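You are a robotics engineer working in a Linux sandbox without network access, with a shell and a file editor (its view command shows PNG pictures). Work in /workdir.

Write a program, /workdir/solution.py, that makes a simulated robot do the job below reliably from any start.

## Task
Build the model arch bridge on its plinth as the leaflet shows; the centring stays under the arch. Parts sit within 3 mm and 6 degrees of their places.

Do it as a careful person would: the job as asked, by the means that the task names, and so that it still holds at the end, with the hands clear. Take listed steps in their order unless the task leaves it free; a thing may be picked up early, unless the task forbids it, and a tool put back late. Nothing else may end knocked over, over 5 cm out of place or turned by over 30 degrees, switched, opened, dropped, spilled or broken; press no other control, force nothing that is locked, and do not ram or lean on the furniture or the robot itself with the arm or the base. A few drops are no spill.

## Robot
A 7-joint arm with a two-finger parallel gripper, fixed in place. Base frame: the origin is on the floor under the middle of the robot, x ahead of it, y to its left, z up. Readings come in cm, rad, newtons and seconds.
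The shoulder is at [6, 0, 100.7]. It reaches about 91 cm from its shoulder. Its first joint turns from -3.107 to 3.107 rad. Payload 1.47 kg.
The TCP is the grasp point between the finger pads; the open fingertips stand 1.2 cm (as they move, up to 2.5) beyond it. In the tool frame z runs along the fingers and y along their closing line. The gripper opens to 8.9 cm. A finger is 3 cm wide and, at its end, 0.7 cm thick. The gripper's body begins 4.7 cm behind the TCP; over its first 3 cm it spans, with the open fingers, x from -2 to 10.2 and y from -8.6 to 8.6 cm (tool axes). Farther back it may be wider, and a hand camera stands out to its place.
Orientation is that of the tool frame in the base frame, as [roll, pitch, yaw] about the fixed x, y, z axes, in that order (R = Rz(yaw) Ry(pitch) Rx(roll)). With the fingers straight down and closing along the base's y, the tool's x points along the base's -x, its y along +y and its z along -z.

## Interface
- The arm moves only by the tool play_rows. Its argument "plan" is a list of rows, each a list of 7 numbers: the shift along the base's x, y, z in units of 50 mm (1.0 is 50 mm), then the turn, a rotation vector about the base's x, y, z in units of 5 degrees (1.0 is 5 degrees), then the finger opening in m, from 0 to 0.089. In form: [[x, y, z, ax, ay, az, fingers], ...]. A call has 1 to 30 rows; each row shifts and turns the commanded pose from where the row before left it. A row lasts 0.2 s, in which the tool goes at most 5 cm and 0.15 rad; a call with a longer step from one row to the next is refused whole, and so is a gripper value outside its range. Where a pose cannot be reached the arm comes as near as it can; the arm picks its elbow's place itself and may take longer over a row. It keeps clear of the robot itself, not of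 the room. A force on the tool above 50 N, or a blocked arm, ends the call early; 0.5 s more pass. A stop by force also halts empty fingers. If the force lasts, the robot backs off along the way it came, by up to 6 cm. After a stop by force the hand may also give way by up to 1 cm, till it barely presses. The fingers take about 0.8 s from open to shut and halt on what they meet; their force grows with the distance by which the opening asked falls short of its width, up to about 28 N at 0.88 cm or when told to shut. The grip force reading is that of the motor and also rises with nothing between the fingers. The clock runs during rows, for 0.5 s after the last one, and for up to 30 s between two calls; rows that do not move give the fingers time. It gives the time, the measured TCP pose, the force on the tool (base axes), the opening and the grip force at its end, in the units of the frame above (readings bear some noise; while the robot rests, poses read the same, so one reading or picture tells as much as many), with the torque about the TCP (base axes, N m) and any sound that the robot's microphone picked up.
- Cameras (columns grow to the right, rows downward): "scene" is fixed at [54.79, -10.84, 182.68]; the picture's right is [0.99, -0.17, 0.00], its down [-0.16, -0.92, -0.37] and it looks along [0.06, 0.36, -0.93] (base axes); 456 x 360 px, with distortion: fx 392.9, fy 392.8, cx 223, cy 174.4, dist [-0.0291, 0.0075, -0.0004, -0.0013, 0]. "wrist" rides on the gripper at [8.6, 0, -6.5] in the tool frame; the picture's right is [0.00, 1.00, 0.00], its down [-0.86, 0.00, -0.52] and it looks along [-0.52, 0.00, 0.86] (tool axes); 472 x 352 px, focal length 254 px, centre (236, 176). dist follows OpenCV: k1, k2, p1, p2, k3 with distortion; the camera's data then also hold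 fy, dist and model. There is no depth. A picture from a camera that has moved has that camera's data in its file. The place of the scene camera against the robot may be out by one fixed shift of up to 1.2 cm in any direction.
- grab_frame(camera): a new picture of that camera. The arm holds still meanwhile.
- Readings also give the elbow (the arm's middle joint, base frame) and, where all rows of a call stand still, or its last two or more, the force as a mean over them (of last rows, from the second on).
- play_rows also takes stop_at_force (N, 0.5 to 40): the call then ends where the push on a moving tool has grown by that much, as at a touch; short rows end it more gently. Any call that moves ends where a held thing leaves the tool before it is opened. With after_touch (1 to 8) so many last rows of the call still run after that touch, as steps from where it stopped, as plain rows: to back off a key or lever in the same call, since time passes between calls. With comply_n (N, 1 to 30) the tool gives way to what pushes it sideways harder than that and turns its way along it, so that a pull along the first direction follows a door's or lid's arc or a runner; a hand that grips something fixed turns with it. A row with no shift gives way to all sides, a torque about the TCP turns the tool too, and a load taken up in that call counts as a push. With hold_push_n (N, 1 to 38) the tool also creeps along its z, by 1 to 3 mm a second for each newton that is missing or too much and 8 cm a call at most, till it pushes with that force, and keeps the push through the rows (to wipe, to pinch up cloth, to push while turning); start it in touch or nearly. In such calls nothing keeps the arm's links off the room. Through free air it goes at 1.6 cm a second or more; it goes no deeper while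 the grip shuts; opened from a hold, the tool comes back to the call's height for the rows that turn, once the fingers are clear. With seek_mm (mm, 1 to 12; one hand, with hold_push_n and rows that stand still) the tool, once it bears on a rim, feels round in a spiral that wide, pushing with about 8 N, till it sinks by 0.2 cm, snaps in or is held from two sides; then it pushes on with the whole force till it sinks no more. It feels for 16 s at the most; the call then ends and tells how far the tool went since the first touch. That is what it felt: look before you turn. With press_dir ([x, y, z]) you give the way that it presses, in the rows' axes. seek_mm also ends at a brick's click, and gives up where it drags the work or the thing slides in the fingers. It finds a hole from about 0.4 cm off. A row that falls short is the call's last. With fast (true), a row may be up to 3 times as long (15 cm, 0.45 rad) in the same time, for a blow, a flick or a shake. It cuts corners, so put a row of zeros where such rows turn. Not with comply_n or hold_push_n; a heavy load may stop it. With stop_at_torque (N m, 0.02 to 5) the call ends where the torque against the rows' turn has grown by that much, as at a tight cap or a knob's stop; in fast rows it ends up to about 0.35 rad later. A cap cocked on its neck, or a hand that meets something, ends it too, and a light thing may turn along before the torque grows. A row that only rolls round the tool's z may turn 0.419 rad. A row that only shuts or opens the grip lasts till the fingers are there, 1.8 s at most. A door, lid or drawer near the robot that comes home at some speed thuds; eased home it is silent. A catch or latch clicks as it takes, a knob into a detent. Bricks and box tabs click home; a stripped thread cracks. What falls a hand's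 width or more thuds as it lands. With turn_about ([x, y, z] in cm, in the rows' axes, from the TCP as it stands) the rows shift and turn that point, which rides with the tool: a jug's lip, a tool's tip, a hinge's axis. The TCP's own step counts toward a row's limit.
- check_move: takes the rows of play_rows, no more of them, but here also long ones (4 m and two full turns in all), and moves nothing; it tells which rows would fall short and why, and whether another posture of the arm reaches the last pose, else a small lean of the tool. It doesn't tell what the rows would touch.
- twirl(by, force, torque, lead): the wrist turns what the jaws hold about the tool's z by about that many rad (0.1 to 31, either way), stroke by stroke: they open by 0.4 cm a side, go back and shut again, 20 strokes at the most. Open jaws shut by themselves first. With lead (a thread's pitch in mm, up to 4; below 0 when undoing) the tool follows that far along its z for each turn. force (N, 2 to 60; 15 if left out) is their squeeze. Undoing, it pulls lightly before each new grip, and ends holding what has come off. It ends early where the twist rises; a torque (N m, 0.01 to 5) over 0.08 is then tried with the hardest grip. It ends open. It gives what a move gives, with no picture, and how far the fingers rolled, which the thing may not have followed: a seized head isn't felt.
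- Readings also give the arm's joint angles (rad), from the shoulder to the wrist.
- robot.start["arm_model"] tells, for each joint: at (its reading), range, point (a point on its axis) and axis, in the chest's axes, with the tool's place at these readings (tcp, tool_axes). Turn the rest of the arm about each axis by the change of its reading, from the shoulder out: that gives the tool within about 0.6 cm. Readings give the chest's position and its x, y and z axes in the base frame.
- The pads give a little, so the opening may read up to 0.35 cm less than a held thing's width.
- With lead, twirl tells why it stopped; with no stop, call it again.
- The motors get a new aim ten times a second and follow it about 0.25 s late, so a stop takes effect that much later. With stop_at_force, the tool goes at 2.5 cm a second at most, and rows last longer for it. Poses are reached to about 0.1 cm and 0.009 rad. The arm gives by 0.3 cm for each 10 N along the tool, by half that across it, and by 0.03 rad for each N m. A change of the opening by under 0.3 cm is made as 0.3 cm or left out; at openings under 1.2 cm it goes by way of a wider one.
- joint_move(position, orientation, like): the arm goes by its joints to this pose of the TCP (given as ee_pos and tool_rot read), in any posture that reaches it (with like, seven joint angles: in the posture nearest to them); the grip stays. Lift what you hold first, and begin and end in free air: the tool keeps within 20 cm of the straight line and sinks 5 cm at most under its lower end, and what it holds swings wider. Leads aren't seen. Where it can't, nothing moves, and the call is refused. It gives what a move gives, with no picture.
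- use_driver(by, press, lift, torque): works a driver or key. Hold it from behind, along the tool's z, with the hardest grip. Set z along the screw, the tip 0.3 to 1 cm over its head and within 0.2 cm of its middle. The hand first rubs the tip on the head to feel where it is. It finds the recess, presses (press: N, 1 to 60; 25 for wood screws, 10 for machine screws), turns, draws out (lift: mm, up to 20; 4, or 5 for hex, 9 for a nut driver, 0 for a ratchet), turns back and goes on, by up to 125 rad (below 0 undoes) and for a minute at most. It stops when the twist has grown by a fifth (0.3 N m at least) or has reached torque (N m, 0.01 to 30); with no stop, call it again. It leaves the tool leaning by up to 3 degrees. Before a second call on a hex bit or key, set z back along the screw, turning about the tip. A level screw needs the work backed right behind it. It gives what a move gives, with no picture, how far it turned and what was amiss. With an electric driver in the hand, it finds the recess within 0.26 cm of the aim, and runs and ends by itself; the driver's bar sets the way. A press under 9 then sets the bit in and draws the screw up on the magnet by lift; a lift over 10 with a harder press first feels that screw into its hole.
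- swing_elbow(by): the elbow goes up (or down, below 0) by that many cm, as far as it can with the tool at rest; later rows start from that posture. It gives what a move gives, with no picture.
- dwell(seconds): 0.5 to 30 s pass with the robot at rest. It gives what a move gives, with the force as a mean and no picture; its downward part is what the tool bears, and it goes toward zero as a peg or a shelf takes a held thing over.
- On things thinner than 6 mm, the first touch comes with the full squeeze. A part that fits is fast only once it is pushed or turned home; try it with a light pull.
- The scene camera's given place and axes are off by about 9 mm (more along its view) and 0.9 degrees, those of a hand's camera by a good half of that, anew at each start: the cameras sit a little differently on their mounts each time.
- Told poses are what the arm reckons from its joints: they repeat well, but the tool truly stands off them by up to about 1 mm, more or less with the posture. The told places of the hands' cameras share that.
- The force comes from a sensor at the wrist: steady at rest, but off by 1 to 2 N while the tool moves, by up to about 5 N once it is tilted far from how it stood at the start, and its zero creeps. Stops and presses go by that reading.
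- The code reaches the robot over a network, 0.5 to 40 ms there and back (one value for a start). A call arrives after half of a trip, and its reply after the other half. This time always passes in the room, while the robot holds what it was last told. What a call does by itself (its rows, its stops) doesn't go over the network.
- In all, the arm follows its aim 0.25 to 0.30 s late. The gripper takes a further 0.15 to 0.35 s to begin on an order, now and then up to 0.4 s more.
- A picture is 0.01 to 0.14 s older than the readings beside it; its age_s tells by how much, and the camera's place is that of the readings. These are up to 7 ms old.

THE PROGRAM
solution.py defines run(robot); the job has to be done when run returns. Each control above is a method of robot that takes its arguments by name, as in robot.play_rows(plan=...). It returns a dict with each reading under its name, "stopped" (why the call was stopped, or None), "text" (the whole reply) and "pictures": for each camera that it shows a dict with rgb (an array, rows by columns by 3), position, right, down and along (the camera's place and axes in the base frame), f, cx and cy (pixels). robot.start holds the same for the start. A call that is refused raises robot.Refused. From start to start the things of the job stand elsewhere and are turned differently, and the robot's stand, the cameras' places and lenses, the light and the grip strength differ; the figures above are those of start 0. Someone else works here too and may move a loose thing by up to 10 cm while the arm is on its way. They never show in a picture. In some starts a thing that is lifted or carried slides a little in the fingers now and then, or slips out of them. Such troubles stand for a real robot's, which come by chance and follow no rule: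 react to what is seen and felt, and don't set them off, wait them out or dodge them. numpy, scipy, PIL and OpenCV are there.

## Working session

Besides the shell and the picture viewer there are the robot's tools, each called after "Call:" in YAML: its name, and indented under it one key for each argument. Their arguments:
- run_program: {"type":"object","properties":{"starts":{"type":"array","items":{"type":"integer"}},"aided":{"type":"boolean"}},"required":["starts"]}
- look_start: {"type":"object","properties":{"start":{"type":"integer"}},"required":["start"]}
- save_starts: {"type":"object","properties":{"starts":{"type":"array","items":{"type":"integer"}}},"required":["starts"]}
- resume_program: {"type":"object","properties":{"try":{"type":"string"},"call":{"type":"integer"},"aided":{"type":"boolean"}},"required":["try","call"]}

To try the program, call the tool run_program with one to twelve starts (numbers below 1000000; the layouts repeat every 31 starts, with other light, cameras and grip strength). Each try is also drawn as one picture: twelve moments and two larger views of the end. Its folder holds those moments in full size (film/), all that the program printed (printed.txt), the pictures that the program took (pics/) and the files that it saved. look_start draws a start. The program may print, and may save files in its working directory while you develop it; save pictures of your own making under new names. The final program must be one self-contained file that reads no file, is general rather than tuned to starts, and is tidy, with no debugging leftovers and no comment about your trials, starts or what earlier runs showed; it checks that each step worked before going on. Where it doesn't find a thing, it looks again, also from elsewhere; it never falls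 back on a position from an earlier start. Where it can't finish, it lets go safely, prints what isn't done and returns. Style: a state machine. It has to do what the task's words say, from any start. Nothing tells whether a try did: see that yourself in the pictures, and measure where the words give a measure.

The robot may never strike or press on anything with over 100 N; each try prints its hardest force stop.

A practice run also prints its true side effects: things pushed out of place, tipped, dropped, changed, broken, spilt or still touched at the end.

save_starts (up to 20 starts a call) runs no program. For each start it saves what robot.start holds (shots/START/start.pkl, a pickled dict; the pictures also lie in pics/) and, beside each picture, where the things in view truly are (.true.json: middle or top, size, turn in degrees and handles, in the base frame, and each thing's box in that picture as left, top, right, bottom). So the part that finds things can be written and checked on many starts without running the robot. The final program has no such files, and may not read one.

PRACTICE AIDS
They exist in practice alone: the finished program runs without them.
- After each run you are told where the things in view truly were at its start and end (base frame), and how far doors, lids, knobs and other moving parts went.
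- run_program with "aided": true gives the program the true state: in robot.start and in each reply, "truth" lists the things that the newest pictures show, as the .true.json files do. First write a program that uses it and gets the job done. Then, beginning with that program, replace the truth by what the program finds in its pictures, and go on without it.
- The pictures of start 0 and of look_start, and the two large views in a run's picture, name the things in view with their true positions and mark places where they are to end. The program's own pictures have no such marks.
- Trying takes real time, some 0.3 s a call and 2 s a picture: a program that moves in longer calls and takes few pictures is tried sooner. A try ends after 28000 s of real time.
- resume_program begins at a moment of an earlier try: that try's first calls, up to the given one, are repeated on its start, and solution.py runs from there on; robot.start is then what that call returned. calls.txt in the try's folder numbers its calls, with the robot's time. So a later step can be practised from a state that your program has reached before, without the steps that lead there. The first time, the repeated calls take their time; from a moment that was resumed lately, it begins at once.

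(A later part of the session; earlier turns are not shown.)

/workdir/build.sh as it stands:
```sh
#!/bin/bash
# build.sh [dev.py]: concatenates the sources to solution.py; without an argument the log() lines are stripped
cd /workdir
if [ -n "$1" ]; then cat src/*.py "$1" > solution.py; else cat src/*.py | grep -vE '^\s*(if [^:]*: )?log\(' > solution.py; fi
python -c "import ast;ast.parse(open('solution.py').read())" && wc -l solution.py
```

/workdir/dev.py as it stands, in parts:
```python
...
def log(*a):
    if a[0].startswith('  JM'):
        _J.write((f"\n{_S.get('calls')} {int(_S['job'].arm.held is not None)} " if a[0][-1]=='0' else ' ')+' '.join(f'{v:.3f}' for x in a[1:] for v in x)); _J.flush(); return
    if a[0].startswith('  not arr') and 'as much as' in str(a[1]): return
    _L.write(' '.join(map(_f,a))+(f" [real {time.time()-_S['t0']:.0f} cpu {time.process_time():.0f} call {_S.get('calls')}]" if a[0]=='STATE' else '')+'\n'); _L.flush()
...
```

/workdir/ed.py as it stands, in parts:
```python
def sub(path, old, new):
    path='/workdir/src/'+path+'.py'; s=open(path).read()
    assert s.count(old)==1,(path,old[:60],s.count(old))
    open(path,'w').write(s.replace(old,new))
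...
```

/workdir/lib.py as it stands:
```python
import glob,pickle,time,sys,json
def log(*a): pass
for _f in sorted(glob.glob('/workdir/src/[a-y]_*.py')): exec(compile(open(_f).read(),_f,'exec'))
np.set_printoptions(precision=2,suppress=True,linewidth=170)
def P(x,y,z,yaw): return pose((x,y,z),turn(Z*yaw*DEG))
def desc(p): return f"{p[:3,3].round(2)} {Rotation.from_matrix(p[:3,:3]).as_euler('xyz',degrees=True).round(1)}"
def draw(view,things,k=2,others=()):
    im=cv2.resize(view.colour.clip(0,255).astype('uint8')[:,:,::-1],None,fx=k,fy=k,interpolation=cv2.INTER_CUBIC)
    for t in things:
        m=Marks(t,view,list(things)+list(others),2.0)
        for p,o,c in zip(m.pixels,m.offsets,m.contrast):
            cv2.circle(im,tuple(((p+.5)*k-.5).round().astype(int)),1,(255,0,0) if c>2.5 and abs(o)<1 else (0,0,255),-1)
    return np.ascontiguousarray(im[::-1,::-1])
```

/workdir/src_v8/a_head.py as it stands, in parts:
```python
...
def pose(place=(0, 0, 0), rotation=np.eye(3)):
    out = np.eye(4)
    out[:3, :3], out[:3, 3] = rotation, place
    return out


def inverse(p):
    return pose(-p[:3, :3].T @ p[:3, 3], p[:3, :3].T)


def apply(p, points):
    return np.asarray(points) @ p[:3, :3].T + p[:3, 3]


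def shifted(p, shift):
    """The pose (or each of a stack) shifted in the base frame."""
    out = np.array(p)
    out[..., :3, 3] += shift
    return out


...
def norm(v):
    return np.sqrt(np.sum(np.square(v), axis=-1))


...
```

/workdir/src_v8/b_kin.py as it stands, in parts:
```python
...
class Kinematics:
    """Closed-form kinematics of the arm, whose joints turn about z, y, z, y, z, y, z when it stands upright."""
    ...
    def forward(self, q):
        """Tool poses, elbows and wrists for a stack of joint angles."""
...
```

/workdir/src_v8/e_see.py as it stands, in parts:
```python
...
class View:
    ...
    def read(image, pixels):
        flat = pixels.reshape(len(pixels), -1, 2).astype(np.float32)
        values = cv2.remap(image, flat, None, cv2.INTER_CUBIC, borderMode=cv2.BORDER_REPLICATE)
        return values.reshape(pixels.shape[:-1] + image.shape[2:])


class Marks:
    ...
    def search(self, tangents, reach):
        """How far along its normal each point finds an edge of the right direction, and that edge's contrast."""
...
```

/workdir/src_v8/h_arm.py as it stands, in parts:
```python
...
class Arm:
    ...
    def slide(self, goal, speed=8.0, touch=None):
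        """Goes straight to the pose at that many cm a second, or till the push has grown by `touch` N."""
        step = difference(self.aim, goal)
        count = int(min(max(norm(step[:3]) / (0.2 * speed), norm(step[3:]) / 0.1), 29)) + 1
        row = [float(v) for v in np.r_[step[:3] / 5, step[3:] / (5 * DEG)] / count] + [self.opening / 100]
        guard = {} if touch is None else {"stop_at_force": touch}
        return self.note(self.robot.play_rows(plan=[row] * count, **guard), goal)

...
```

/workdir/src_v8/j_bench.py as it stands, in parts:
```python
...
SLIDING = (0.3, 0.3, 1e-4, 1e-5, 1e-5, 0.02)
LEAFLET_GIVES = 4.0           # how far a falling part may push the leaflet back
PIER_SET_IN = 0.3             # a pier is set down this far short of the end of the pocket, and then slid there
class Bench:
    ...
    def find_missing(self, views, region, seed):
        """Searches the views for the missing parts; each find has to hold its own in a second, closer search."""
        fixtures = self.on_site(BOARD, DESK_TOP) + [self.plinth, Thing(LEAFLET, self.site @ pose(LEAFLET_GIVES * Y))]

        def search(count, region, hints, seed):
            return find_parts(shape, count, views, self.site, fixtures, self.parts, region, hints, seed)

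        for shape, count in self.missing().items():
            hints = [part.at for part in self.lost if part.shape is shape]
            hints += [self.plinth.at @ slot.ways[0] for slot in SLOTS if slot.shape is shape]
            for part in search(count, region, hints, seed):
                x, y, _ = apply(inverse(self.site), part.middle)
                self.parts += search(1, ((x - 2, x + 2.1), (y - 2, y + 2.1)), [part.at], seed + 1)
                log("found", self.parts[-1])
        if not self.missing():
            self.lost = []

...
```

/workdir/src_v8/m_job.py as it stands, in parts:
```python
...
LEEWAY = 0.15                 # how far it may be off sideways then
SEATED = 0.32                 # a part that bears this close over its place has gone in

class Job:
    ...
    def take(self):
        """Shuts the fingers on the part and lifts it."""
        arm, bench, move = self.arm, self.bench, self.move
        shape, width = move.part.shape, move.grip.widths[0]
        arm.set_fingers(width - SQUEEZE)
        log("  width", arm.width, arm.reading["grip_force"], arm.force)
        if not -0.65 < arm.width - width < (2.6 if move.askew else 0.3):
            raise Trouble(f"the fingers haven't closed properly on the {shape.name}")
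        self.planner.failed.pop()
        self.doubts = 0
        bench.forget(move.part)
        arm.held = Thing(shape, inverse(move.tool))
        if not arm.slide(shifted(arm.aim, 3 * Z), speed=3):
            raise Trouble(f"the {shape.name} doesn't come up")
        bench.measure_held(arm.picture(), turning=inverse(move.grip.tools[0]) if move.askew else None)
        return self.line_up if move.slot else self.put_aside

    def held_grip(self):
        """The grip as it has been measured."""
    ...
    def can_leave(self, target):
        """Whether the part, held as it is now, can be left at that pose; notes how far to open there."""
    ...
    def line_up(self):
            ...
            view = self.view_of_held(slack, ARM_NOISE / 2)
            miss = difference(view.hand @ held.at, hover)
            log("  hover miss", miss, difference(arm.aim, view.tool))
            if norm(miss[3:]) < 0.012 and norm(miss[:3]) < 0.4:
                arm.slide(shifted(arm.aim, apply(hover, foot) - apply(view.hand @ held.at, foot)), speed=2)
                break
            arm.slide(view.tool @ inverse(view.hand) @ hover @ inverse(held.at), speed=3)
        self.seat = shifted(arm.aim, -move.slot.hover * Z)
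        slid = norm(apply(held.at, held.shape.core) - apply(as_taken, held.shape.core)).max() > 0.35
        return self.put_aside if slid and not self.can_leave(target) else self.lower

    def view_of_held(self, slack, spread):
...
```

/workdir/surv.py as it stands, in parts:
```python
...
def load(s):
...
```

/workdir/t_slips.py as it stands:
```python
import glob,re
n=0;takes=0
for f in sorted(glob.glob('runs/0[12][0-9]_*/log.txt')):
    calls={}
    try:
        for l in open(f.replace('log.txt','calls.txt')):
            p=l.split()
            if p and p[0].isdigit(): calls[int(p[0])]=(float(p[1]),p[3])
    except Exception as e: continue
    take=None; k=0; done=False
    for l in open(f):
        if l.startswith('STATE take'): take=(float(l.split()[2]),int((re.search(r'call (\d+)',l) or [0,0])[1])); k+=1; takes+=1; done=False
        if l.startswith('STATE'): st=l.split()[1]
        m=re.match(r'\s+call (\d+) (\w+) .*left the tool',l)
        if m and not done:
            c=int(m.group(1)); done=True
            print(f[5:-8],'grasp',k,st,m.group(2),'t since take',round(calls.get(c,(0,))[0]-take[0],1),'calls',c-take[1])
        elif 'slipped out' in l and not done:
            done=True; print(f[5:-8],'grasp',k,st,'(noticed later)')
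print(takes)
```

```bash
cd /workdir && python rec.py 027_start600016 29 30 31 35 -p && python - <<'EOF'
from lib import *
r=pickle.load(open('runs/027_start600016/rec.pkl','rb')); K=Kinematics(r['start']); x=r['rec'][30]; site=x['site']
held=x['held'][1]; print(held.round(2))
for l in open('runs/027_start600016/jm.txt'):
    v=np.array(l.split(),float)
    if len(v)>15 and 259<v[0]<268:
        t=inverse(site)@K.forward([v[2:9],v[9:16]])[0]
        print(int(v[0]),t[0,:3,3].round(1),'->',t[1,:3,3].round(1),t[1,:3,2].round(2),t[1,:3,0].round(2))
for p in [(31.7,27.5,82.9),(33.4,26.7,84.7),(37.8,36.4,84.7),(28.3,33.2,82.9)]: print(apply(inverse(site),p).round(1))
EOF
sed -n 258,270p runs/027_start600016/calls.txt; ls runs/027_start600016/film
```

```text
[[ 1.    0.    0.   -0.  ]
 [ 0.   -1.    0.   -0.  ]
 [ 0.    0.   -1.    4.91]
 [ 0.    0.    0.    1.  ]]
261 [-24.6  -3.6   8.9] -> [-24.6  -3.6  15. ] [ 0.01  0.01 -1.  ] [-1.   -0.05 -0.01]
262 [-24.6  -3.6  15. ] -> [-22.5  -3.6  17.4] [ 0.01  0.   -1.  ] [-0.98  0.21 -0.01]
263 [-22.5  -3.6  17.5] -> [-20.6  -3.8  19.9] [ 0.01  0.   -1.  ] [-0.89  0.46 -0.  ]
264 [-20.6  -3.8  19.9] -> [-18.1  -3.6  20.4] [ 0.  0. -1.] [-0.7   0.72  0.  ]
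265 [-18.1  -3.6  20.4] -> [-15.6  -3.6  20.9] [-0.  0. -1.] [-0.43  0.9   0.  ]
266 [-15.6  -3.6  20.9] -> [-13.1  -3.7  21.5] [-0.  0. -1.] [-0.13  0.99  0.  ]
[-22.5 -14.2   1.2]
[-20.7 -13.5   3. ]
[-24.5  -3.6   3.1]
[-28.9 -12.5   1.2]
258 348.0 s play_rows
259 349.0 s dwell
260 349.1 s grab_frame
261 350.9 s play_rows
262 352.6 s joint_move
263 353.6 s joint_move
264 354.8 s joint_move
265 356.0 s joint_move
266 357.1 s joint_move
267 358.7 s joint_move
268 359.8 s dwell
269 361.0 s joint_move
270 362.1 s joint_move
00_0s.png
01_32s.png
02_57s.png
03_90s.png
04_156s.png
05_219s.png
06_274s.png
07_379s.png
08_518s.png
09_678s.png
10_752s.png
11_845s.png
```

View /workdir/v/rec.png

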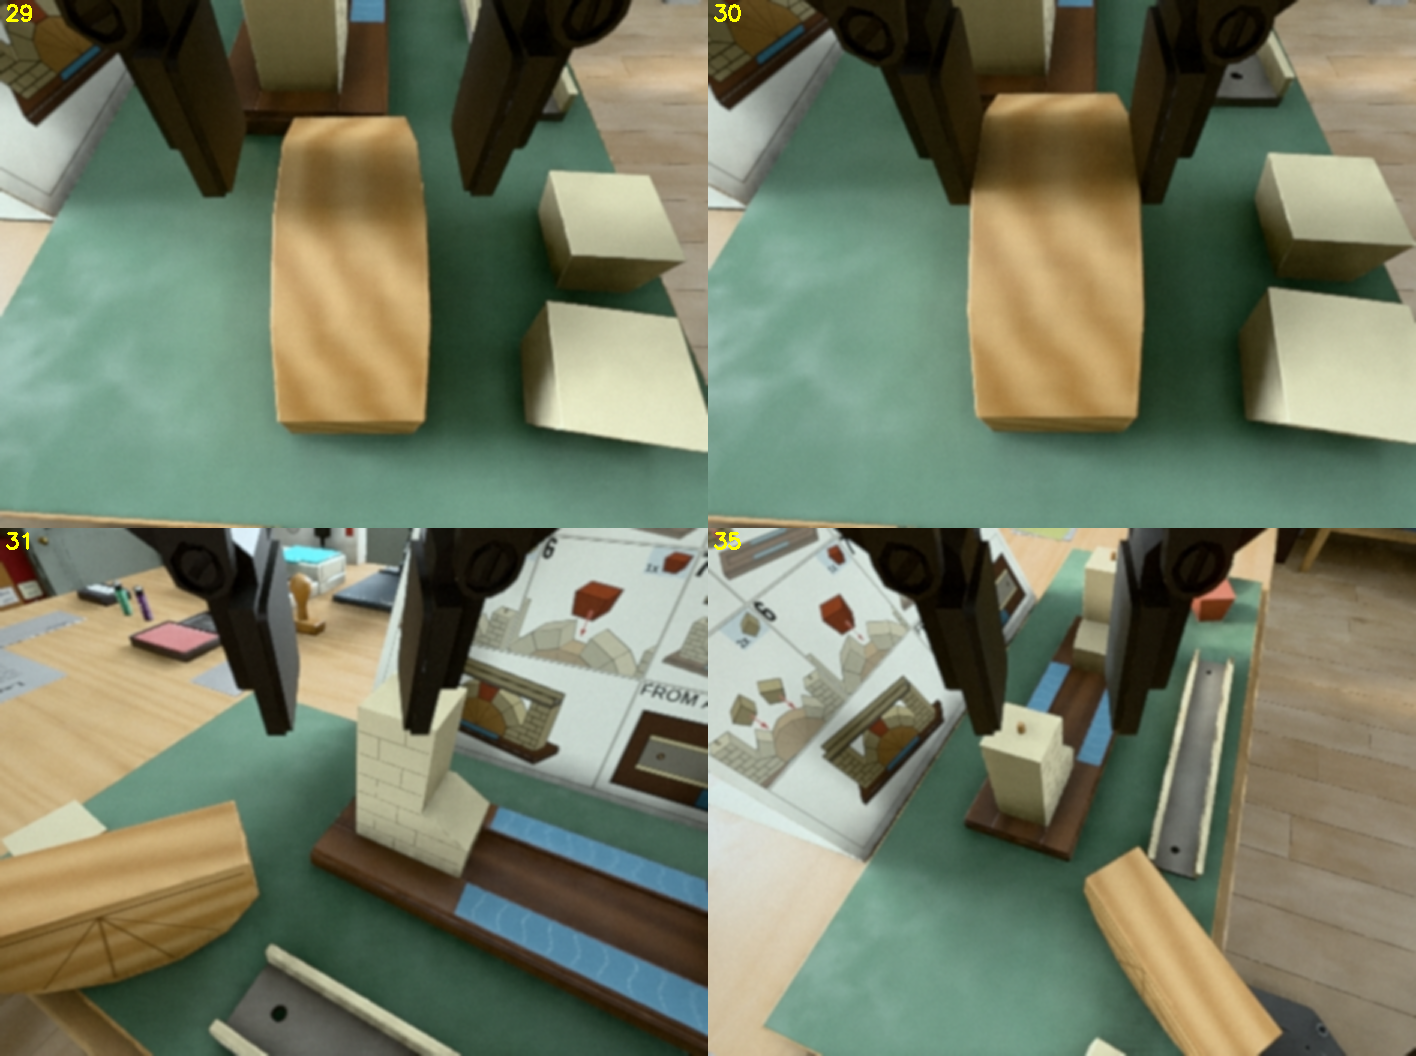

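```bash
cd /workdir && python t_slips.py | grep -E "^027"; cat > t_slides.py <<'EOF'
import glob,re,sys,numpy as np
for f in sorted(sum([glob.glob(f'runs/{r}_*/log.txt') for r in sys.argv[1:]],[])):
    L=open(f).read().split('\n'); st=''; part=''
    for i,l in enumerate(L):
        if l.startswith('STATE'): st=l.split()[1]
        if l.startswith('MOVE'): part=l.split(' mid')[0][5:]; ask='ASKEW' in l
        m=re.match(r'  held \[.*\] \[(.*)\]',l)
        if m:
            d=np.array(m.group(1).split(),float)
            if np.linalg.norm(d[:3])>0.6 and not ask:
                nxt=next(x for x in L[i:] if x.startswith(('TROUBLE','STATE release')) or x=='')
                print(f[5:-8],part,st,d.round(1),'->',nxt[:50])
EOF
python t_slides.py 018 020 023 027
```

```text
027_start600010 grasp 3 line_up joint_move t since take 7.5 calls 6
027_start600010 grasp 6 line_up joint_move t since take 8.1 calls 7
027_start600016 grasp 3 line_up joint_move t since take 13.8 calls 11
027_start600021 grasp 7 line_up joint_move t since take 8.4 calls 7
027_start600021 grasp 10 line_up joint_move t since take 6.7 calls 6
027_start600031 grasp 7 line_up joint_move t since take 6.7 calls 7
027_start600031 grasp 10 line_up joint_move t since take 5.4 calls 5
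027_start600031 grasp 12 take play_rows t since take 3.0 calls 2
018_start132 keystone line_up [-0.  -0.   0.6 -0.   0.   0. ] -> STATE release 577.800 [real 1277 cpu 107 call 331]
018_start134 arch stone line_up [ 0.6 -0.1  0.9  0.   0.1 -0. ] -> TROUBLE the arch stone doesn't go into its place
023_start500013 arch stone line_up [ 0.2  0.   0.7  0.   0.2 -0. ] -> STATE release 533.800 [real 1378 cpu 140 call 300]
023_start500013 arch stone line_up [-0.3  0.   0.6 -0.   0.1  0. ] -> STATE release 589.100 [real 1493 cpu 147 call 336]
023_start500017 arch stone line_up [ 0.  -0.   0.8  0.  -0.   0. ] -> STATE release 494.500 [real 1199 cpu 111 call 282]
023_start500019 arch stone line_up [ 0.1 -0.   2.1  0.   0.2 -0. ] -> STATE release 501.600 [real 1288 cpu 124 call 277]
023_start500021 arch stone take [ 1.  -0.   1.3  0.   0.1 -0. ] -> STATE release 509.800 [real 1342 cpu 122 call 289]
023_start500029 pier take [ 0.6  0.1  1.9 -0.   0.   0. ] -> STATE release 206.900 [real 697 cpu 72 call 113]
023_start500029 pier line_up [-0.1  0.   0.7 -0.  -0.   0. ] -> STATE release 206.900 [real 697 cpu 72 call 113]
023_start500030 arch stone line_up [ 0.5 -0.1  0.5 -0.   0.4 -0. ] -> STATE release 526.600 [real 1373 cpu 153 call 282]
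027_start500021 centring line_up [ 0.   0.   1.2 -0.   0.   0. ] -> STATE release 375.100 [real 962 cpu 74 call 282]
027_start600003 keystone line_up [ 0.1 -0.   0.8 -0.   0.1 -0. ] -> STATE release 907.400 [real 2203 cpu 184 call 648]
027_start600005 arch stone line_up [0.8 0.1 0.3 0.  0.3 0. ] -> STATE release 618.400 [real 1549 cpu 135 call 442]
027_start600010 centring line_up [-0.   0.   0.6 -0.   0.  -0. ] -> STATE release 440.500 [real 1071 cpu 90 call 340]
027_start600016 pier line_up [ 0.1 -0.5  1.5  0.  -0.  -0. ] -> STATE release 199.700 [real 636 cpu 64 call 147]
027_start600016 centring take [ 0.1  0.   3.  -0.  -0.   0. ] -> TROUBLE the arm was stopped (the held thing left t
027_start600021 pier line_up [-0.  -0.   0.6  0.  -0.   0. ] -> STATE release 518.500 [real 1284 cpu 134 call 355]
027_start600031 keystone line_up [-0.  -0.   1.2 -0.  -0.   0. ] -> STATE release 1050.800 [real 2425 cpu 160 call 806
```

```bash
cd /workdir && for s in 600021 600031 600010; do echo == $s; grep -n -E "^MOVE|TROUBLE|^found|  carry|  held" runs/027_start$s/log.txt | sed -E 's/held \[.*\] \[/held [/' | cut -c1-140 | grep -B3 -A2 TROUBLE; done
```

```text
== 600021
329:MOVE arch stone mid[-29.84  -9.94   1.28] rpy[ -0.   -0.8 104.3] err[-0.02  0.03 -0.02] -> left lower stone kind 15 open 6.2 | z[-0.13  
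343:  held [ 0.041  0.014 -0.152 -0.008 -0.01   0.01 ]
346:  carry 2.714 0.000 0.000
350:TROUBLE the arm was stopped (the held thing left the tool; the commanded pose is now the measured one)
373:found arch stone mid[-24.84  -5.79   1.74] rpy[ -0.4  78.3 -58.9] err[-0.05  0.03  0.02]
377:MOVE arch stone mid[-24.84  -5.79   1.74] rpy[ -0.4  78.3 -58.9] err[-0.05  0.03  0.02] -> left lower stone kind 46 open 6.2 | z[ 0.01 -
--
466:MOVE arch stone mid[-19.48 -10.04   1.27] rpy[ -0.5   0.7 -75.7] err[-0.07  0.04 -0.04] -> right upper stone kind 18 open 6.2 | z[-0.01 
481:  held [-0.054 -0.005 -0.055 -0.002  0.022  0.   ]
484:  carry 3.240 0.500 0.000
488:TROUBLE the arm was stopped (the held thing left the tool; the commanded pose is now the measured one)
515:found arch stone mid[-17.89  -8.82   1.3 ] rpy[  0.1  -0.3 107.6] err[ 0.02  0.08 -0.02]
519:MOVE arch stone mid[-17.89  -8.82   1.3 ] rpy[  0.1  -0.3 107.6] err[ 0.02  0.08 -0.02] -> right upper stone kind 54 open 6.2 | z[-0.  0
== 600031
361:MOVE arch stone mid[32.28 -8.6   1.44] rpy[  0.1   0.2 -56.8] err[-0.08  0.04  0.06] -> left upper stone kind 54 open 6.2 | z[-0.  0. -1
375:  held [-0.043  0.008 -0.054 -0.007  0.009  0.   ]
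378:  carry 3.313 0.500 0.000
382:TROUBLE the arm was stopped (the held thing left the tool; the commanded pose is now the measured one)
407:found arch stone mid[28.59 -7.52  1.33] rpy[  0.3   0.1 -40.1] err[-0.04  0.   -0.04]
411:MOVE arch stone mid[28.59 -7.52  1.33] rpy[  0.3   0.1 -40.1] err[-0.04  0.   -0.04] -> left upper stone kind 54 open 6.2 | z[ 0.  0. -1
--
506:MOVE keystone mid[27.39  2.1   1.57] rpy[ 0.2  0.1 20.7] err[-0.01  0.07 -0.04] -> keystone kind 18 open 6.2 | z[-0.  0. -1.] x[-0.9 -0.
518:  held [-0.151 -0.008  0.013  0.003 -0.007 -0.003]
521:  carry 2.322 0.000 0.000
525:TROUBLE the arm was stopped (the held thing left the tool; the commanded pose is now the measured one)
549:found keystone mid[20.85  1.48  1.57] rpy[ 0.6 -0.3 12.4] err[ 0.02  0.04 -0.03]
553:MOVE keystone mid[20.85  1.48  1.57] rpy[ 0.6 -0.3 12.4] err[ 0.02  0.04 -0.03] -> keystone kind 54 open 6.2 | z[ 0.    0.01 -1.  ] x[1.
--
574:  held [-0.019 -0.005  1.217 -0.002 -0.002  0.001]
577:  held [-0.004 -0.003 -0.002  0.003 -0.001  0.001]
601:MOVE roadway mid[ -0.06 -13.06   0.91] rpy[   0.7   -0.  -179. ] err[-0.06 -0.02  0.08] -> roadway kind 54 open 6.2 | z[-0.   -0.01 -1. 
617:TROUBLE the roadway doesn't come up
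645:found roadway mid[ -0.04 -12.9    0.9 ] rpy[  -0.5   -0.  -179.1] err[-0.04 -0.03  0.07]
649:MOVE roadway mid[ -0.04 -12.9    0.9 ] rpy[  -0.5   -0.  -179.1] err[-0.04 -0.03  0.07] -> roadway kind 54 open 6.2 | z[-0.    0.01 -1. 
== 600010
154:MOVE centring mid[-28.2   -4.54   3.17] rpy[  -0.4    0.4 -172.8] err[-0.08  0.    0.15] -> centring kind 54 open 6.2 | z[ 0.01  0.01 -1
171:  held [-0.056  0.003  0.019 -0.004 -0.001  0.003]
174:  carry 2.574 0.000 0.000
178:TROUBLE the arm was stopped (the held thing left the tool; the commanded pose is now the measured one)
203:found centring mid[-19.89  -7.35   3.75] rpy[-22.9  -0.2 171.1] err[-0.02 -0.07  0.11]
207:MOVE centring mid[-19.89  -7.35   3.75] rpy[-22.9  -0.2 171.1] err[-0.02 -0.07  0.11] -> centring kind 54 open 6.2 | z[ 0.06  0.39 -0.92
--
305:MOVE arch stone mid[-18.86 -13.83   1.29] rpy[  0.7  -0.1 129.9] err[-0.11  0.13  0.07] -> right lower stone kind 57 open 6.2 | z[ 0.31 
321:  held [ 0.003 -0.016 -0.123  0.     0.004 -0.   ]
324:  carry 2.649 0.000 0.000
328:TROUBLE the arm was stopped (the held thing left the tool; the commanded pose is now the measured one)
358:found arch stone mid[-23.63 -10.89   1.33] rpy[-179.1    0.2   -7.6] err[0.03 0.09 0.11]
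360:found arch stone mid[-29.41 -11.42   1.39] rpy[ 0.8  0.1 28.9] err[0.08 0.02 0.18]
```

```bash
cd /workdir && cat > t_leaf.py <<'EOF'
import pickle,sys,glob,numpy as np
for d in sorted(sum([glob.glob(f'runs/{r}*') for r in sys.argv[1:]],[])):
    r=pickle.load(open(d+'/rec.pkl','rb')); last=None; out=[]
    for i,x in enumerate(r['rec']):
        for t in x['truth'] or []:
            if t['name']=='bridge leaflet':
                c=np.r_[t['centre'][:2],t['yaw']]
                if last is None or np.abs(c-last[1])[:2].max()>0.12: out.append(f"#{last[0] if last else ''}-{i} {c.round(1)}")
                last=(i,c)
    if len(out)>1 or len(sys.argv)<3 and '_' in sys.argv[1]: print(d[5:],out)
EOF
python t_leaf.py 027 023 020 018
```

```text
(no output)
```

```bash
cd /workdir && python t_leaf.py 027_start500021; python t_leaf.py 027_start600019; python t_leaf.py 027_start500005;  python - <<'EOF'
import pickle
r=pickle.load(open('/workdir/runs/027_start500021/rec.pkl','rb'))
print([ (t['name'],t.get('centre'),t.get('yaw')) for t in r['start'].get('truth',[]) if 'leaf' in t['name'] or 'plinth' in t['name']])
print([i for i,x in enumerate(r['rec']) if any('leaflet' in t['name'] for t in x['truth'] or [])])
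EOF
```

```text
027_start500021 ['#-0 [ 73.9  52.1 -48. ]']
027_start600019 ['#-1 [ 73.4  44.8 -46. ]']
027_start500005 ['#-1 [ 73.6  37.6 -45. ]']
[]
[0, 1, 2, 3, 4, 5, 7, 9, 10, 12, 13, 14, 15, 16, 17, 18, 19, 20, 21, 22, 23, 24, 25, 26, 27, 28, 29, 30, 31, 32, 33, 34, 35, 36, 37, 38, 39, 40, 41, 42, 43, 44, 45, 46, 47, 48, 49, 50, 51, 52, 56, 57, 58, 59, 63, 64, 65, 66, 67, 68, 69, 70, 71, 72, 73, 74, 75, 76]
```

```bash
cd /workdir && python - <<'EOF'
import glob,json,numpy as np,re
seen={}
for f in sorted(glob.glob('shots/*/pics/*.true.json')+glob.glob('shots/*/*.true.json')):
    s=int(f.split('/')[1])%31; T=json.load(open(f)); T=T if isinstance(T,list) else T.get('things',T)
    for t in T:
        if t['name'] in('bridge leaflet','model board'): seen.setdefault(s,{})[t['name']]=t
import pickle
for d in sorted(glob.glob('runs/0[12][0-9]_*/rec.pkl')):
    s=int(re.search(r'start(\d+)',d).group(1))%31
    if len(seen.get(s,{}))==2: continue
    for x in pickle.load(open(d,'rb'))['rec'][:3]:
        for t in x['truth'] or []:
            if t['name'] in('bridge leaflet','model board'): seen.setdefault(s,{}).setdefault(t['name'],t)
for s,v in sorted(seen.items()):
    if len(v)==2:
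        b,l=v['model board'],v['bridge leaflet']; a=np.radians(b['yaw']); R=np.array([[np.cos(a),np.sin(a)],[-np.sin(a),np.cos(a)]])
        d=R@(np.array(l['centre'][:2])-b['centre'][:2])-[0,25]
        if np.abs(d).max()>0.15 or abs(l['yaw']-b['yaw'])>0.6: print(s,d.round(1),l['yaw']-b['yaw'])
print(sum(len(v)==2 for v in seen.values()))
EOF
```

```text
6 [-0.1  0.7] 0.0
14 [-0.3  0.6] -1.0
22 [-0.1  1.1] -3.0
31
```

```bash
cd /workdir && python - <<'EOF'
from ed import *
sub('j_bench',"LEAFLET_GIVES = 4.0           # how far a falling part may push the leaflet back","LEAFLET_PLAY = 4.0            # how far behind its usual place the leaflet may stand")
sub('j_bench',"pose(LEAFLET_GIVES * Y)","pose(LEAFLET_PLAY * Y)")
sub('m_job','''SEATED = 0.32 ''','''LIFT = 3.0                    # how far a part is lifted before the grip on it is checked
SEATED = 0.32 ''')
sub('m_job','''        if not arm.slide(shifted(arm.aim, 3 * Z), speed=3):
''','''        if not arm.slide(shifted(arm.aim, LIFT * Z), speed=3):
''')
sub('m_job','''        return self.line_up if move.slot else self.put_aside

''','''        if not move.askew and self.slid_from(inverse(move.tool)) > 1:
            return self.put_back
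        return self.line_up if move.slot else self.put_aside

    def slid_from(self, at):
        """How far the held part has slid from that pose in the fingers."""
        held = self.arm.held
        return norm(apply(held.at, held.shape.core) - apply(at, held.shape.core)).max()

    def put_back(self):
        """Lets a part that has slid too far to be carried safely down again, to take it anew."""
        arm, move = self.arm, self.move
        print(f"The {arm.held.shape.name} has slid in the fingers and is taken anew.")
        self.planner.failed.append(move.part.at @ move.tool)
        arm.slide(shifted(arm.aim, -LIFT * Z), speed=1, touch=3)
        move.target = move.part.at
        return self.release

''')
sub('m_job','''        slid = norm(apply(held.at, held.shape.core) - apply(as_taken, held.shape.core)).max() > 0.35
        return self.put_aside if slid and not self.can_leave(target) else self.lower
''','''        return self.put_aside if self.slid_from(as_taken) > 0.35 and not self.can_leave(target) else self.lower
''')
EOF
python - <<'EOF'
import glob,re,numpy as np
R={'pier':5,'centring':6,'arch stone':2.2,'keystone':2.4,'roadway':12}; v=[]
for f in sorted(glob.glob('/workdir/runs/0[12][0378]_*/log.txt')):
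    if '/010' in f or '/013' in f: continue
    st=''
    for l in open(f):
        if l.startswith('STATE'): st=l.split()[1]
        if l.startswith('MOVE'): part=l.split(' mid')[0][5:]; ask='ASKEW' in l
        m=re.match(r'  held \[.*\] \[(.*)\]',l)
        if m and st=='take' and not ask:
            d=np.array(m.group(1).split(),float); s=np.linalg.norm(d[:3])+R[part]*np.linalg.norm(d[3:]); v.append(s)
            if s>0.8: print(f[14:-8],part,d.round(2))
print(len(v),np.percentile(v,[50,90,99]))
EOF
sed -n 1,132p src/c_shape.py | grep -n -A3 "core"
```

```text
023_start500021 arch stone [ 1.05 -0.02  1.34  0.02  0.11 -0.02]
023_start500029 pier [ 0.58  0.06  1.9  -0.01  0.    0.01]
027_start600016 centring [ 0.06  0.01  2.98 -0.   -0.    0.  ]
409 [0.13754657 0.23004325 0.54519195]
80:        self.core = np.vstack([0.45 * s.middle + 0.55 * s.corners for s in solids if s.radius > 1.5])
81-        self.volume = sum(s.volume for s in solids)
82-        self.balance = sum(s.volume * s.middle for s in solids) / self.volume
83-        self._samples = {}
```

```bash
cd /workdir && ./build.sh dev.py; for s in 600024; do echo == $s; grep -n -E "^MOVE|TROUBLE|^found|not arr|  call" runs/027_start$s/log.txt | cut -c1-270 | head -20; done
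```

```text
2159 solution.py
== 600024
31:found roadway mid[ -0.02 -13.03   0.95] rpy[-0.4 -0.1  1. ] err[-0.07  0.13  0.09]
34:found pier mid[23.4   4.84  5.41] rpy[-0.5  0.7 96.1] err[-0.08  0.01  0.09]
36:found pier mid[-30.7   17.73   0.74] rpy[-89.6   0.4 -25.6] err[ 0.02 -0.03  0.17]
39:found centring mid[-20.42   0.46   3.22] rpy[ -0.5   0.2 -91. ] err[-0.08  0.1   0.12]
42:found keystone mid[28.21 -5.19  1.71] rpy[  1.2  -0.9 -16.1] err[-0.01  0.13  0.07]
45:found arch stone mid[ 29.4  -14.3    1.42] rpy[   0.6    0.9 -169.1] err[-0.03  0.06 -0.02]
47:found arch stone mid[-29.02 -12.63   1.37] rpy[  0.9   0.4 173.7] err[-0.13  0.08  0.09]
49:found arch stone mid[-22.25 -11.49   1.44] rpy[  0.9  -1.4 146.7] err[-0.15  0.08  0.14]
51:found arch stone mid[ 17.67 -11.19   1.45] rpy[-0.3  2.3 79.5] err[-0.1   0.08  0.05]
54:MOVE pier mid[23.4   4.84  5.41] rpy[-0.5  0.7 96.1] err[-0.08  0.01  0.09] -> left pier kind 16 open 6.2 | z[-0.03  0.33 -0.94] x[ 0.1 -0.9 -0.3] tcp[23.3  5.2  8. ] | z[-0.34 -0.   -0.94] x[ 0.9  0.  -0.3] tcp[-10.3  -0.    9.1]
105:MOVE pier mid[-30.73  17.81   0.77] rpy[-88.8   1.  -26.7] err[0.06 0.05 0.19] -> pier mid[-28.   -3.    2.2] rpy[-90.   0. 180.] err[-14.88  10.75  -4.18] kind 164 open 5.9 | z[ 0.07  0.18 -0.98] x[-0.4 -0.9 -0.2] tcp[-29.1  17.6   3. ] | z[-0.   -0.17 -0.98] x[ 0.
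114:  not arrived None [ 0.306  0.118 -1.158 -0.005 -0.001 -0.002]
115:TROUBLE the fingers don't get to the pier
130:MOVE pier mid[-30.87  17.61   0.69] rpy[-89.9   0.3 -23.4] err[-0.08  0.01  0.12] -> pier mid[-28.   -3.    2.2] rpy[-90.   0. 180.] err[-14.88  10.75  -4.18] kind 129 open 5.9 | z[ 0.13  0.32 -0.94] x[0.4 0.9 0.3] tcp[-29.2  17.7   2.9] | z[-0.   -0.34 -0.94] x[-0.
163:MOVE pier mid[-28.    -3.09   2.25] rpy[-90.2  -0.3 180. ] err[-0.14  0.09  0.16] -> right pier kind 158 open 5.9 | z[-0.    0.77 -0.64] x[0.  0.6 0.8] tcp[-29.5  -5.2   3.5] | z[ 0.    0.64 -0.77] x[-0.  -0.8 -0.6] tcp[11.5 -1.2  8.6]
215:MOVE centring mid[-20.45   0.35   3.25] rpy[ -0.1   0.5 -90.9] err[-0.17  0.05  0.14] -> centring kind 53 open 6.2 | z[-0.   -0.17 -0.99] x[-0.  -1.   0.2] tcp[-20.4   3.8   5.7] | z[ 0.17 -0.   -0.98] x[ 1.  -0.   0.2] tcp[-3.5  0.1  6.7]
264:MOVE arch stone mid[-29.02 -12.62   1.4 ] rpy[  0.6  -0.2 174.2] err[-0.12  0.09  0.12] -> right lower stone kind 57 open 6.2 | z[ 0.49 -0.06 -0.87] x[-0.9  0.1 -0.5] tcp[-30.7 -12.4   3.6] | z[-0.31  0.   -0.95] x[-1.   0.   0.3] tcp[ 7.  -0.2  8.7]
308:MOVE arch stone mid[-22.22 -11.51   1.38] rpy[ -0.    0.5 146. ] err[-0.14  0.05  0.09] -> left lower stone kind 58 open 6.2 | z[ 0.54 -0.36 -0.76] x[-0.6  0.4 -0.6] tcp[-23.7 -10.5   3.4] | z[ 0.14 -0.   -0.99] x[ 1.  -0.   0.1] tcp[-6.9 -0.1  8.7]
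350:MOVE arch stone mid[ 29.4  -14.3    1.42] rpy[   0.6    0.9 -169.1] err[-0.03  0.06 -0.02] -> right upper stone kind 54 open 6.2 | z[ 0.02 -0.01 -1.  ] x[-1.  -0.2 -0. ] tcp[ 29.7 -14.2   3.1] | z[-0.41  0.   -0.91] x[ 0.9 -0.  -0.4] tcp[ 3.9 -0.2  9.8]
401:MOVE arch stone mid[ 17.67 -11.19   1.45] rpy[-0.3  2.3 79.5] err[-0.1   0.08  0.05] -> left upper stone kind 55 open 6.2 | z[-0.03 -0.21 -0.98] x[ 0.2  1.  -0.2] tcp[ 17.8 -10.4   3.7] | z[ 0.24 -0.   -0.97] x[ 1.  -0.   0.2] tcp[-3.8 -0.1 10.5]
```

Call:
run_program:
  starts: [600016,500029,500021,600040,600041,600043]
  aided: true

```text
start 600016: the program ran to its end; ended at 878 s after 649 calls; force stops 0; side effects: none; picture: runs/028_start600016/film.png
truly, at the start (base frame, cm): bridge pier middle [46.3, 41.8, 86.8], turned -8.0 degrees; bridge pier middle [78.9, 7.9, 86.8], turned 124.0 degrees; arch centring middle [37.8, 36.4, 84.7], turned -42.0 degrees; arch stone middle [28.3, 33.2, 82.9], turned -51.0 degrees; arch stone middle [31.7, 27.5, 82.9], turned -137.0 degrees; arch stone middle [78.4, -2.8, 82.9], turned 149.0 degrees; arch stone middle [72.9, -7.6, 82.9], turned -71.0 degrees; keystone middle [67.1, -3.0, 83.1], turned -112.0 degrees; roadway middle [48.4, 12.4, 82.4], turned -44.0 degrees
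truly, at the end (base frame, cm): bridge pier middle [64.7, 14.4, 88.0], turned -45.0 degrees; bridge pier middle [50.5, 28.6, 88.0], turned 135.0 degrees; arch centring middle [57.6, 21.5, 85.9], turned 135.0 degrees; arch stone middle [53.0, 26.1, 87.5], turned 135.0 degrees; arch stone middle [62.1, 16.9, 87.5], turned -45.0 degrees; arch stone middle [60.0, 18.9, 89.6], turned 135.0 degrees; arch stone middle [55.1, 24.1, 89.7], turned -45.0 degrees; keystone middle [57.6, 21.5, 90.6], turned 135.0 degrees; roadway middle [57.5, 21.5, 93.4], turned -45.0 degrees; model board middle [55.5, 19.4, 80.7], turned -45.0 degrees; bridge plinth middle [57.5, 21.5, 82.3], turned -45.0 degrees; bridge leaflet middle [73.2, 37.1, 93.3], turned -45.0 degrees
truly, parts that move: label printer print key slides from 0 (shut) to 3 (open) mm: -0 at the start, -0 to -0 on the way, -0 at the end
line_up: the arm was stopped (the held thing left the tool; the commanded pose is now the measured one)
The bridge stands.

start 500029: the program ran to its end; ended at 975 s after 722 calls; force stops 0; side effects: none; picture: runs/028_start500029/film.png
truly, at the start (base frame, cm): bridge pier middle [37.3, 49.6, 86.8], turned 135.0 degrees; bridge pier middle [70.8, 20.9, 86.8], turned -44.0 degrees; arch centring middle [30.8, 43.5, 84.7], turned -42.0 degrees; arch stone middle [18.9, 37.8, 82.9], turned -125.0 degrees; arch stone middle [29.1, 34.6, 82.9], turned -153.0 degrees; arch stone middle [56.2, 5.3, 82.9], turned -42.0 degrees; arch stone middle [65.6, -2.5, 82.9], turned 82.0 degrees; keystone middle [67.5, 6.2, 83.1], turned -120.0 degrees; roadway middle [41.4, 19.4, 82.4], turned -44.0 degrees; bridge plinth middle [50.6, 28.6, 82.3], turned -45.0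 degrees; model board middle [48.4, 26.5, 80.7], turned -45.0 degrees
truly, at the end (base frame, cm): bridge pier middle [57.5, 21.4, 88.0], turned -45.0 degrees; bridge pier middle [43.4, 35.7, 88.0], turned 134.0 degrees; arch centring middle [50.6, 28.6, 85.9], turned 134.0 degrees; arch stone middle [48.0, 31.1, 89.6], turned -46.0 degrees; arch stone middle [53.1, 26.1, 89.7], turned 134.0 degrees; arch stone middle [55.0, 23.9, 87.6], turned 134.0 degrees; arch stone middle [46.0, 33.2, 87.5], turned -46.0 degrees; keystone middle [50.6, 28.6, 90.6], turned 135.0 degrees; roadway middle [50.4, 28.6, 93.4], turned -45.0 degrees; model board middle [48.4, 26.5, 80.7], turned -45.0 degrees; bridge plinth middle [50.5, 28.6, 82.3], turned -46.0 degrees; bridge leaflet middle [66.1, 44.2, 93.3], turned -45.0 degrees
truly, parts that move: label printer print key slides from 0 (shut) to 3 (open) mm: -0 at the start, -0 to -0 on the way, -0 at the end
line_up: the arm was stopped (the held thing left the tool; the commanded pose is now the measured one)
take: the keystone doesn't come up
The bridge stands.

start 500021: the program ran to its end; ended at 875 s after 653 calls; force stops 0; side effects: none; picture: runs/028_start500021/film.png
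truly, at the start (base frame, cm): bridge pier middle [40.3, 60.7, 86.8], turned 14.0 degrees; bridge pier middle [78.5, 22.6, 86.8], turned 92.0 degrees; arch centring middle [37.8, 50.6, 84.7], turned -42.0 degrees; arch stone middle [26.5, 43.9, 82.9], turned 48.0 degrees; arch stone middle [36.4, 40.8, 82.9], turned 86.0 degrees; arch stone middle [76.2, 10.3, 82.9], turned -175.0 degrees; arch stone middle [65.1, 10.8, 82.9], turned -44.0 degrees; keystone middle [67.7, 2.9, 83.1], turned -142.0 degrees; roadway middle [48.4, 26.5, 82.4], turned -44.0 degrees
truly, at the end (base frame, cm): bridge pier middle [64.7, 28.6, 88.0], turned -45.0 degrees; bridge pier middle [50.6, 42.9, 88.0], turned 134.0 degrees; arch centring middle [57.7, 35.7, 85.9], turned 135.0 degrees; arch stone middle [55.2, 38.3, 89.6], turned 134.0 degrees; arch stone middle [53.2, 40.4, 87.5], turned -46.0 degrees; arch stone middle [62.2, 31.1, 87.5], turned 135.0 degrees; arch stone middle [60.2, 33.2, 89.7], turned 135.0 degrees; keystone middle [57.7, 35.8, 90.6], turned -46.0 degrees; roadway middle [57.7, 35.7, 93.4], turned 135.0 degrees; model board middle [55.5, 33.6, 80.7], turned -45.0 degrees; bridge plinth middle [57.7, 35.7, 82.3], turned -45.0 degrees; bridge leaflet middle [73.9, 52.1, 93.3], turned -48.0 degrees
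truly, parts that move: label printer print key slides from 0 (shut) to 3 (open) mm: -0 at the start, -0 to -0 on the way, -0 at the end
The bridge stands.

start 600040: the program ran to its end; ended at 836 s after 625 calls; force stops 1, the hardest at 50 N; side effects: none; picture: runs/028_start600040/film.png
truly, at the start (base frame, cm): bridge pier middle [42.1, 52.5, 86.8], turned 119.0 degrees; bridge pier middle [80.3, 14.1, 86.8], turned -98.0 degrees; arch centring middle [32.8, 48.5, 84.7], turned -28.0 degrees; arch stone middle [24.7, 43.8, 82.9], turned -51.0 degrees; arch stone middle [30.8, 37.8, 82.9], turned -48.0 degrees; arch stone middle [59.8, 8.8, 82.9], turned -42.0 degrees; arch stone middle [63.8, 2.0, 82.9], turned 101.0 degrees; keystone middle [65.5, 15.3, 83.1], turned 43.0 degrees; roadway middle [44.9, 23.0, 82.4], turned -44.0 degrees; bridge plinth middle [54.1, 32.2, 82.3], turned -45.0 degrees; model board middle [52.0, 30.1, 80.7], turned -45.0 degrees; bridge leaflet middle [69.6, 47.7, 93.3], turned -45.0 degrees
truly, at the end (base frame, cm): bridge pier middle [46.9, 39.3, 88.0], turned 135.0 degrees; bridge pier middle [61.1, 25.0, 88.0], turned -45.0 degrees; arch centring middle [54.0, 32.2, 85.9], turned 135.0 degrees; arch stone middle [56.5, 29.7, 89.6], turned 135.0 degrees; arch stone middle [49.5, 36.8, 87.5], turned 135.0 degrees; arch stone middle [51.5, 34.7, 89.7], turned -45.0 degrees; arch stone middle [58.6, 27.6, 87.5], turned -45.0 degrees; keystone middle [54.1, 32.2, 90.6], turned 135.0 degrees; roadway middle [54.0, 32.2, 93.4], turned -45.0 degrees; model board middle [52.0, 30.1, 80.7], turned -45.0 degrees; bridge plinth middle [54.0, 32.1, 82.3], turned -45.0 degrees; bridge leaflet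 middle [69.6, 47.7, 93.3], turned -45.0 degrees
truly, parts that move: label printer print key slides from 0 (shut) to 3 (open) mm: -0 at the start, -0 to -0 on the way, -0 at the end
The bridge stands.

start 600041: the program ran to its end; ended at 876 s after 655 calls; force stops 0; side effects: none; picture: runs/028_start600041/film.png
truly, at the start (base frame, cm): bridge pier middle [40.4, 46.1, 86.8], turned -110.0 degrees; bridge pier middle [86.5, 9.4, 86.8], turned -71.0 degrees; arch centring middle [34.6, 38.4, 84.7], turned 142.0 degrees; arch stone middle [29.3, 33.7, 82.9], turned 139.0 degrees; arch stone middle [34.6, 25.1, 82.9], turned -95.0 degrees; arch stone middle [62.8, -4.2, 82.9], turned 62.0 degrees; arch stone middle [77.1, -13.0, 81.8], turned -55.0 degrees; keystone middle [69.6, 3.8, 83.1], turned -15.0 degrees; roadway middle [48.4, 12.4, 82.4], turned -44.0 degrees; loan card middle [41.0, 62.2, 80.1], turned -135.0 degrees
truly, at the end (base frame, cm): bridge pier middle [50.6, 28.6, 88.0], turned 135.0 degrees; bridge pier middle [64.7, 14.3, 88.0], turned -45.0 degrees; arch centring middle [57.7, 21.5, 85.9], turned -46.0 degrees; arch stone middle [62.2, 16.9, 87.5], turned 134.0 degrees; arch stone middle [55.1, 23.9, 89.7], turned -45.0 degrees; arch stone middle [60.2, 19.0, 89.6], turned -46.0 degrees; arch stone middle [53.1, 26.1, 87.5], turned 135.0 degrees; keystone middle [57.7, 21.4, 90.6], turned -46.0 degrees; roadway middle [57.6, 21.5, 93.4], turned -46.0 degrees; model board middle [55.5, 19.4, 80.7], turned -45.0 degrees; bridge plinth middle [57.6, 21.4, 82.3], turned -45.0 degrees; bridge leaflet middle [73.2, 37.1, 93.3], turned -45.0 degrees
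truly, parts that move: label printer print key slides from 0 (shut) to 3 (open) mm: -0 at the start, -0 to -0 on the way, -0 at the end
approach: a part is no longer where it was
The bridge stands.

start 600043: the program ran to its end; ended at 1031 s after 766 calls; force stops 0; side effects: none; picture: runs/028_start600043/film.png
truly, at the start (base frame, cm): bridge pier middle [40.4, 46.0, 86.8], turned -1.0 degrees; bridge pier middle [84.3, 6.2, 86.8], turned -83.0 degrees; arch centring middle [37.8, 36.4, 84.7], turned -42.0 degrees; arch stone middle [29.7, 33.4, 82.9], turned 154.0 degrees; arch stone middle [34.0, 23.3, 82.9], turned 91.0 degrees; arch stone middle [69.4, 2.3, 82.9], turned -47.0 degrees; arch stone middle [66.8, -10.0, 82.9], turned -117.0 degrees; keystone middle [78.7, -2.9, 83.1], turned 149.0 degrees; roadway middle [48.4, 12.4, 82.4], turned -44.0 degrees; loan card middle [41.0, 62.2, 80.1], turned -135.0 degrees; ink pad middle [34.6, 74.2, 80.8], turned -45.0 degrees; bridge plinth middle [57.6, 21.6, 82.3], turned -45.0 degrees
truly, at the end (base frame, cm): bridge pier middle [50.7, 28.9, 88.0], turned 134.0 degrees; bridge pier middle [64.7, 14.5, 88.0], turned -46.0 degrees; arch centring middle [57.7, 21.6, 85.9], turned -46.0 degrees; arch stone middle [60.3, 19.2, 89.7], turned 134.0 degrees; arch stone middle [62.3, 17.1, 87.6], turned 134.0 degrees; arch stone middle [55.3, 24.3, 89.6], turned 134.0 degrees; arch stone middle [53.2, 26.3, 87.5], turned -46.0 degrees; keystone middle [57.7, 21.7, 90.6], turned 134.0 degrees; roadway middle [57.7, 21.7, 93.4], turned -46.0 degrees; model board middle [55.5, 19.4, 80.7], turned -45.0 degrees; bridge plinth middle [57.7, 21.7, 82.3], turned -46.0 degrees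; bridge leaflet middle [73.2, 37.1, 93.3], turned -45.0 degrees
truly, parts that move: label printer print key slides from 0 (shut) to 3 (open) mm: -0 at the start, -0 to -0 on the way, -0 at the end
line_up: the pier has slipped out
The bridge stands.
```

```bash
cd /workdir; cp -r src src_v9; grep -h JUDGE runs/028_*/log.txt | tr '\n' ' '; echo; n=$(grep -n -E "   call .*(force|N)" runs/028_start600040/log.txt | head -1 | cut -d: -f1); grep -n -E "   call|not arrived" runs/028_start600040/log.txt | cut -c1-250; sed -n "$((n-20)),$((n+22))p" runs/028_start600040/log.txt | cut -c1-260
```

```text
JUDGE worst 1.5 JUDGE worst 1.8 JUDGE worst 1.5 JUDGE worst 1.5 JUDGE worst 1.5 JUDGE worst 1.6 
189:   call 280 play_rows stopped in row 5: the force on the tool passed its limit at  None []
190:  not arrived stopped in row 5: the force on the tool passed its limit at 50 N (the readings are from after the stop); the commanded pose is now the measured one [ 0.037  0.046 -0.492 -0.004 -0.004  0.003]
  width 4.410 28.100 [ 0.4 -0.4  0.1]
picture #28 call251 cam[-18.   -0.7  14. ]
  held [0.98] [ 0.002 -0.04  -0.074  0.008  0.     0.   ]
STATE line_up 334.700 [real 747 cpu 73 call 251]
  access [0.004] [6.21]
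  carry 3.850 1.000 0.000
  route 4 4 1.500
picture #29 call267 cam[-9.  -4.7 17.7]
  steady [-0.012 -0.089 -0.06   0.003 -0.     0.001] 0.816 229.000 [0.81 0.83 0.  ]
  held [0.98] [ 0.002  0.011 -0.017 -0.001 -0.001  0.001]
picture #30 call270 cam[-9.  -0.1 17.8]
  steady [ 0.001 -0.103 -0.045  0.002 -0.     0.   ] 0.744 160.000 [0.63 0.92 0.  ]
  held [0.93] [-0.015 -0.001 -0.005  0.    -0.004  0.   ]
  hover miss [-0.078 -0.008 -0.011 -0.003  0.003 -0.   ] [ 0.05   0.013 -0.003  0.006 -0.001  0.001]
STATE lower 356.000 [real 802 cpu 74 call 271]
  corner -1 0.162
    in [ 0.709  0.001 -1.999]
    in [ 0.779  2.476 -1.898]
    in [-0.14   1.839 -1.399]
    in [ 0.426  0.284 -2.3  ]
   call 280 play_rows stopped in row 5: the force on the tool passed its limit at  None []
  not arrived stopped in row 5: the force on the tool passed its limit at 50 N (the readings are from after the stop); the commanded pose is now the measured one [ 0.037  0.046 -0.492 -0.004 -0.004  0.003]
  gap -0.007 [ 0.071 -0.212  0.1  ] [ 0.02 -0.02  0.  ]
STATE release 371.900 [real 847 cpu 74 call 280]
STATE inspect 376.200 [real 854 cpu 74 call 282]
  route 1 0 1.500
picture #31 call297 cam[  7.9 -13.6  22.3]
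  route 1 0 1.500
picture #32 call301 cam[ 4.3 -1.5 27.8]
  plinth 414.000 [0.84, 0.88] [-0.088 -0.094 -0.     0.     0.    -0.007]
  steady [-0.     0.033 -0.022 -0.    -0.001  0.001] 0.870 498.000 [0.87 0.93 0.89 0.77]
  steady [-0.021  0.015 -0.016 -0.001  0.     0.001] 0.899 400.000 [0.9  0.92 0.96 0.82]
  refit roadway 0.783 [-0.005  0.016 -0.008 -0.002 -0.002  0.003]
  refit arch stone 0.944 [-0.106  0.036  0.005 -0.004 -0.002  0.005]
  refit pier 0.930 [-0.012  0.012  0.004  0.001  0.003 -0.001]
  refit pier 0.928 [ 0.017 -0.014  0.005 -0.001 -0.002 -0.001]
  refit centring 0.910 [-0.049  0.038  0.016 -0.    -0.    -0.   ]
misses left pier[-0.7 -0.3  0.2]0.3 right pier[0.3 0.1 0.2]0.1 centring[-0.6 -0.1  0.2]0.0
STATE choose 395.500 [real 885 cpu 75 call 301]
table ['left lower stone', 'right lower stone', 'left upper stone', 'right upper stone'] [[2.73, 2.73, 100.89, 100.89], [2.72, 2.72, 100.88, 100.88], [2.77, 2.77, 100.96, 100.96], [2.76, 2.76, 100.91, 100.91]]
MOVE arch stone mid[ 28.17 -14.56   1.38] rpy[ -0.1  -0.4 -34.2] err[-0.06 -0.08  0.02] -> right lower stone kind 57 open 6.2 | z[-0.41  0.28 -0.87] x[ 0.7 -0.5 -0.5] tcp[ 29.4 -15.4   3.3] | z[-0.31  0.   -0.95] x[-1.   0.   0.3] tcp[ 6.8 -0.1  8.4]
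STATE approach 395.500 [real 901 cpu 88 call 301]
  route 2 0 1.500
```

```bash
cd /workdir && grep -H "not arrived.*passed its limit" runs/*/log.txt | cut -c1-150; ls runs/*/log.txt | wc -l; sed -n 272,283p runs/028_start600040/calls.txt; grep -h "^  gap" runs/02[378]_*/log.txt | python -c "
import sys,re,numpy as np
v=[float(re.findall(r'[-\d.]+',l.split('[')[1])[2]) for l in sys.stdin if '[' in l]
print(len(v),np.percentile(v,[0,10,50,90,99,100]))"
```

```text
runs/028_start600040/log.txt:  not arrived stopped in row 5: the force on the tool passed its limit at 50 N (the readings are from after the stop); th
84
272 357.0 s dwell
273 361.2 s play_rows
274 362.2 s play_rows
275 365.2 s play_rows
276 366.2 s play_rows
277 367.6 s play_rows
278 369.3 s play_rows
279 370.3 s play_rows
280 371.9 s play_rows
281 373.4 s play_rows
282 376.2 s play_rows
283 377.5 s joint_move
281 [-0.299  0.5    1.001  1.803  2.4    2.5  ]
```

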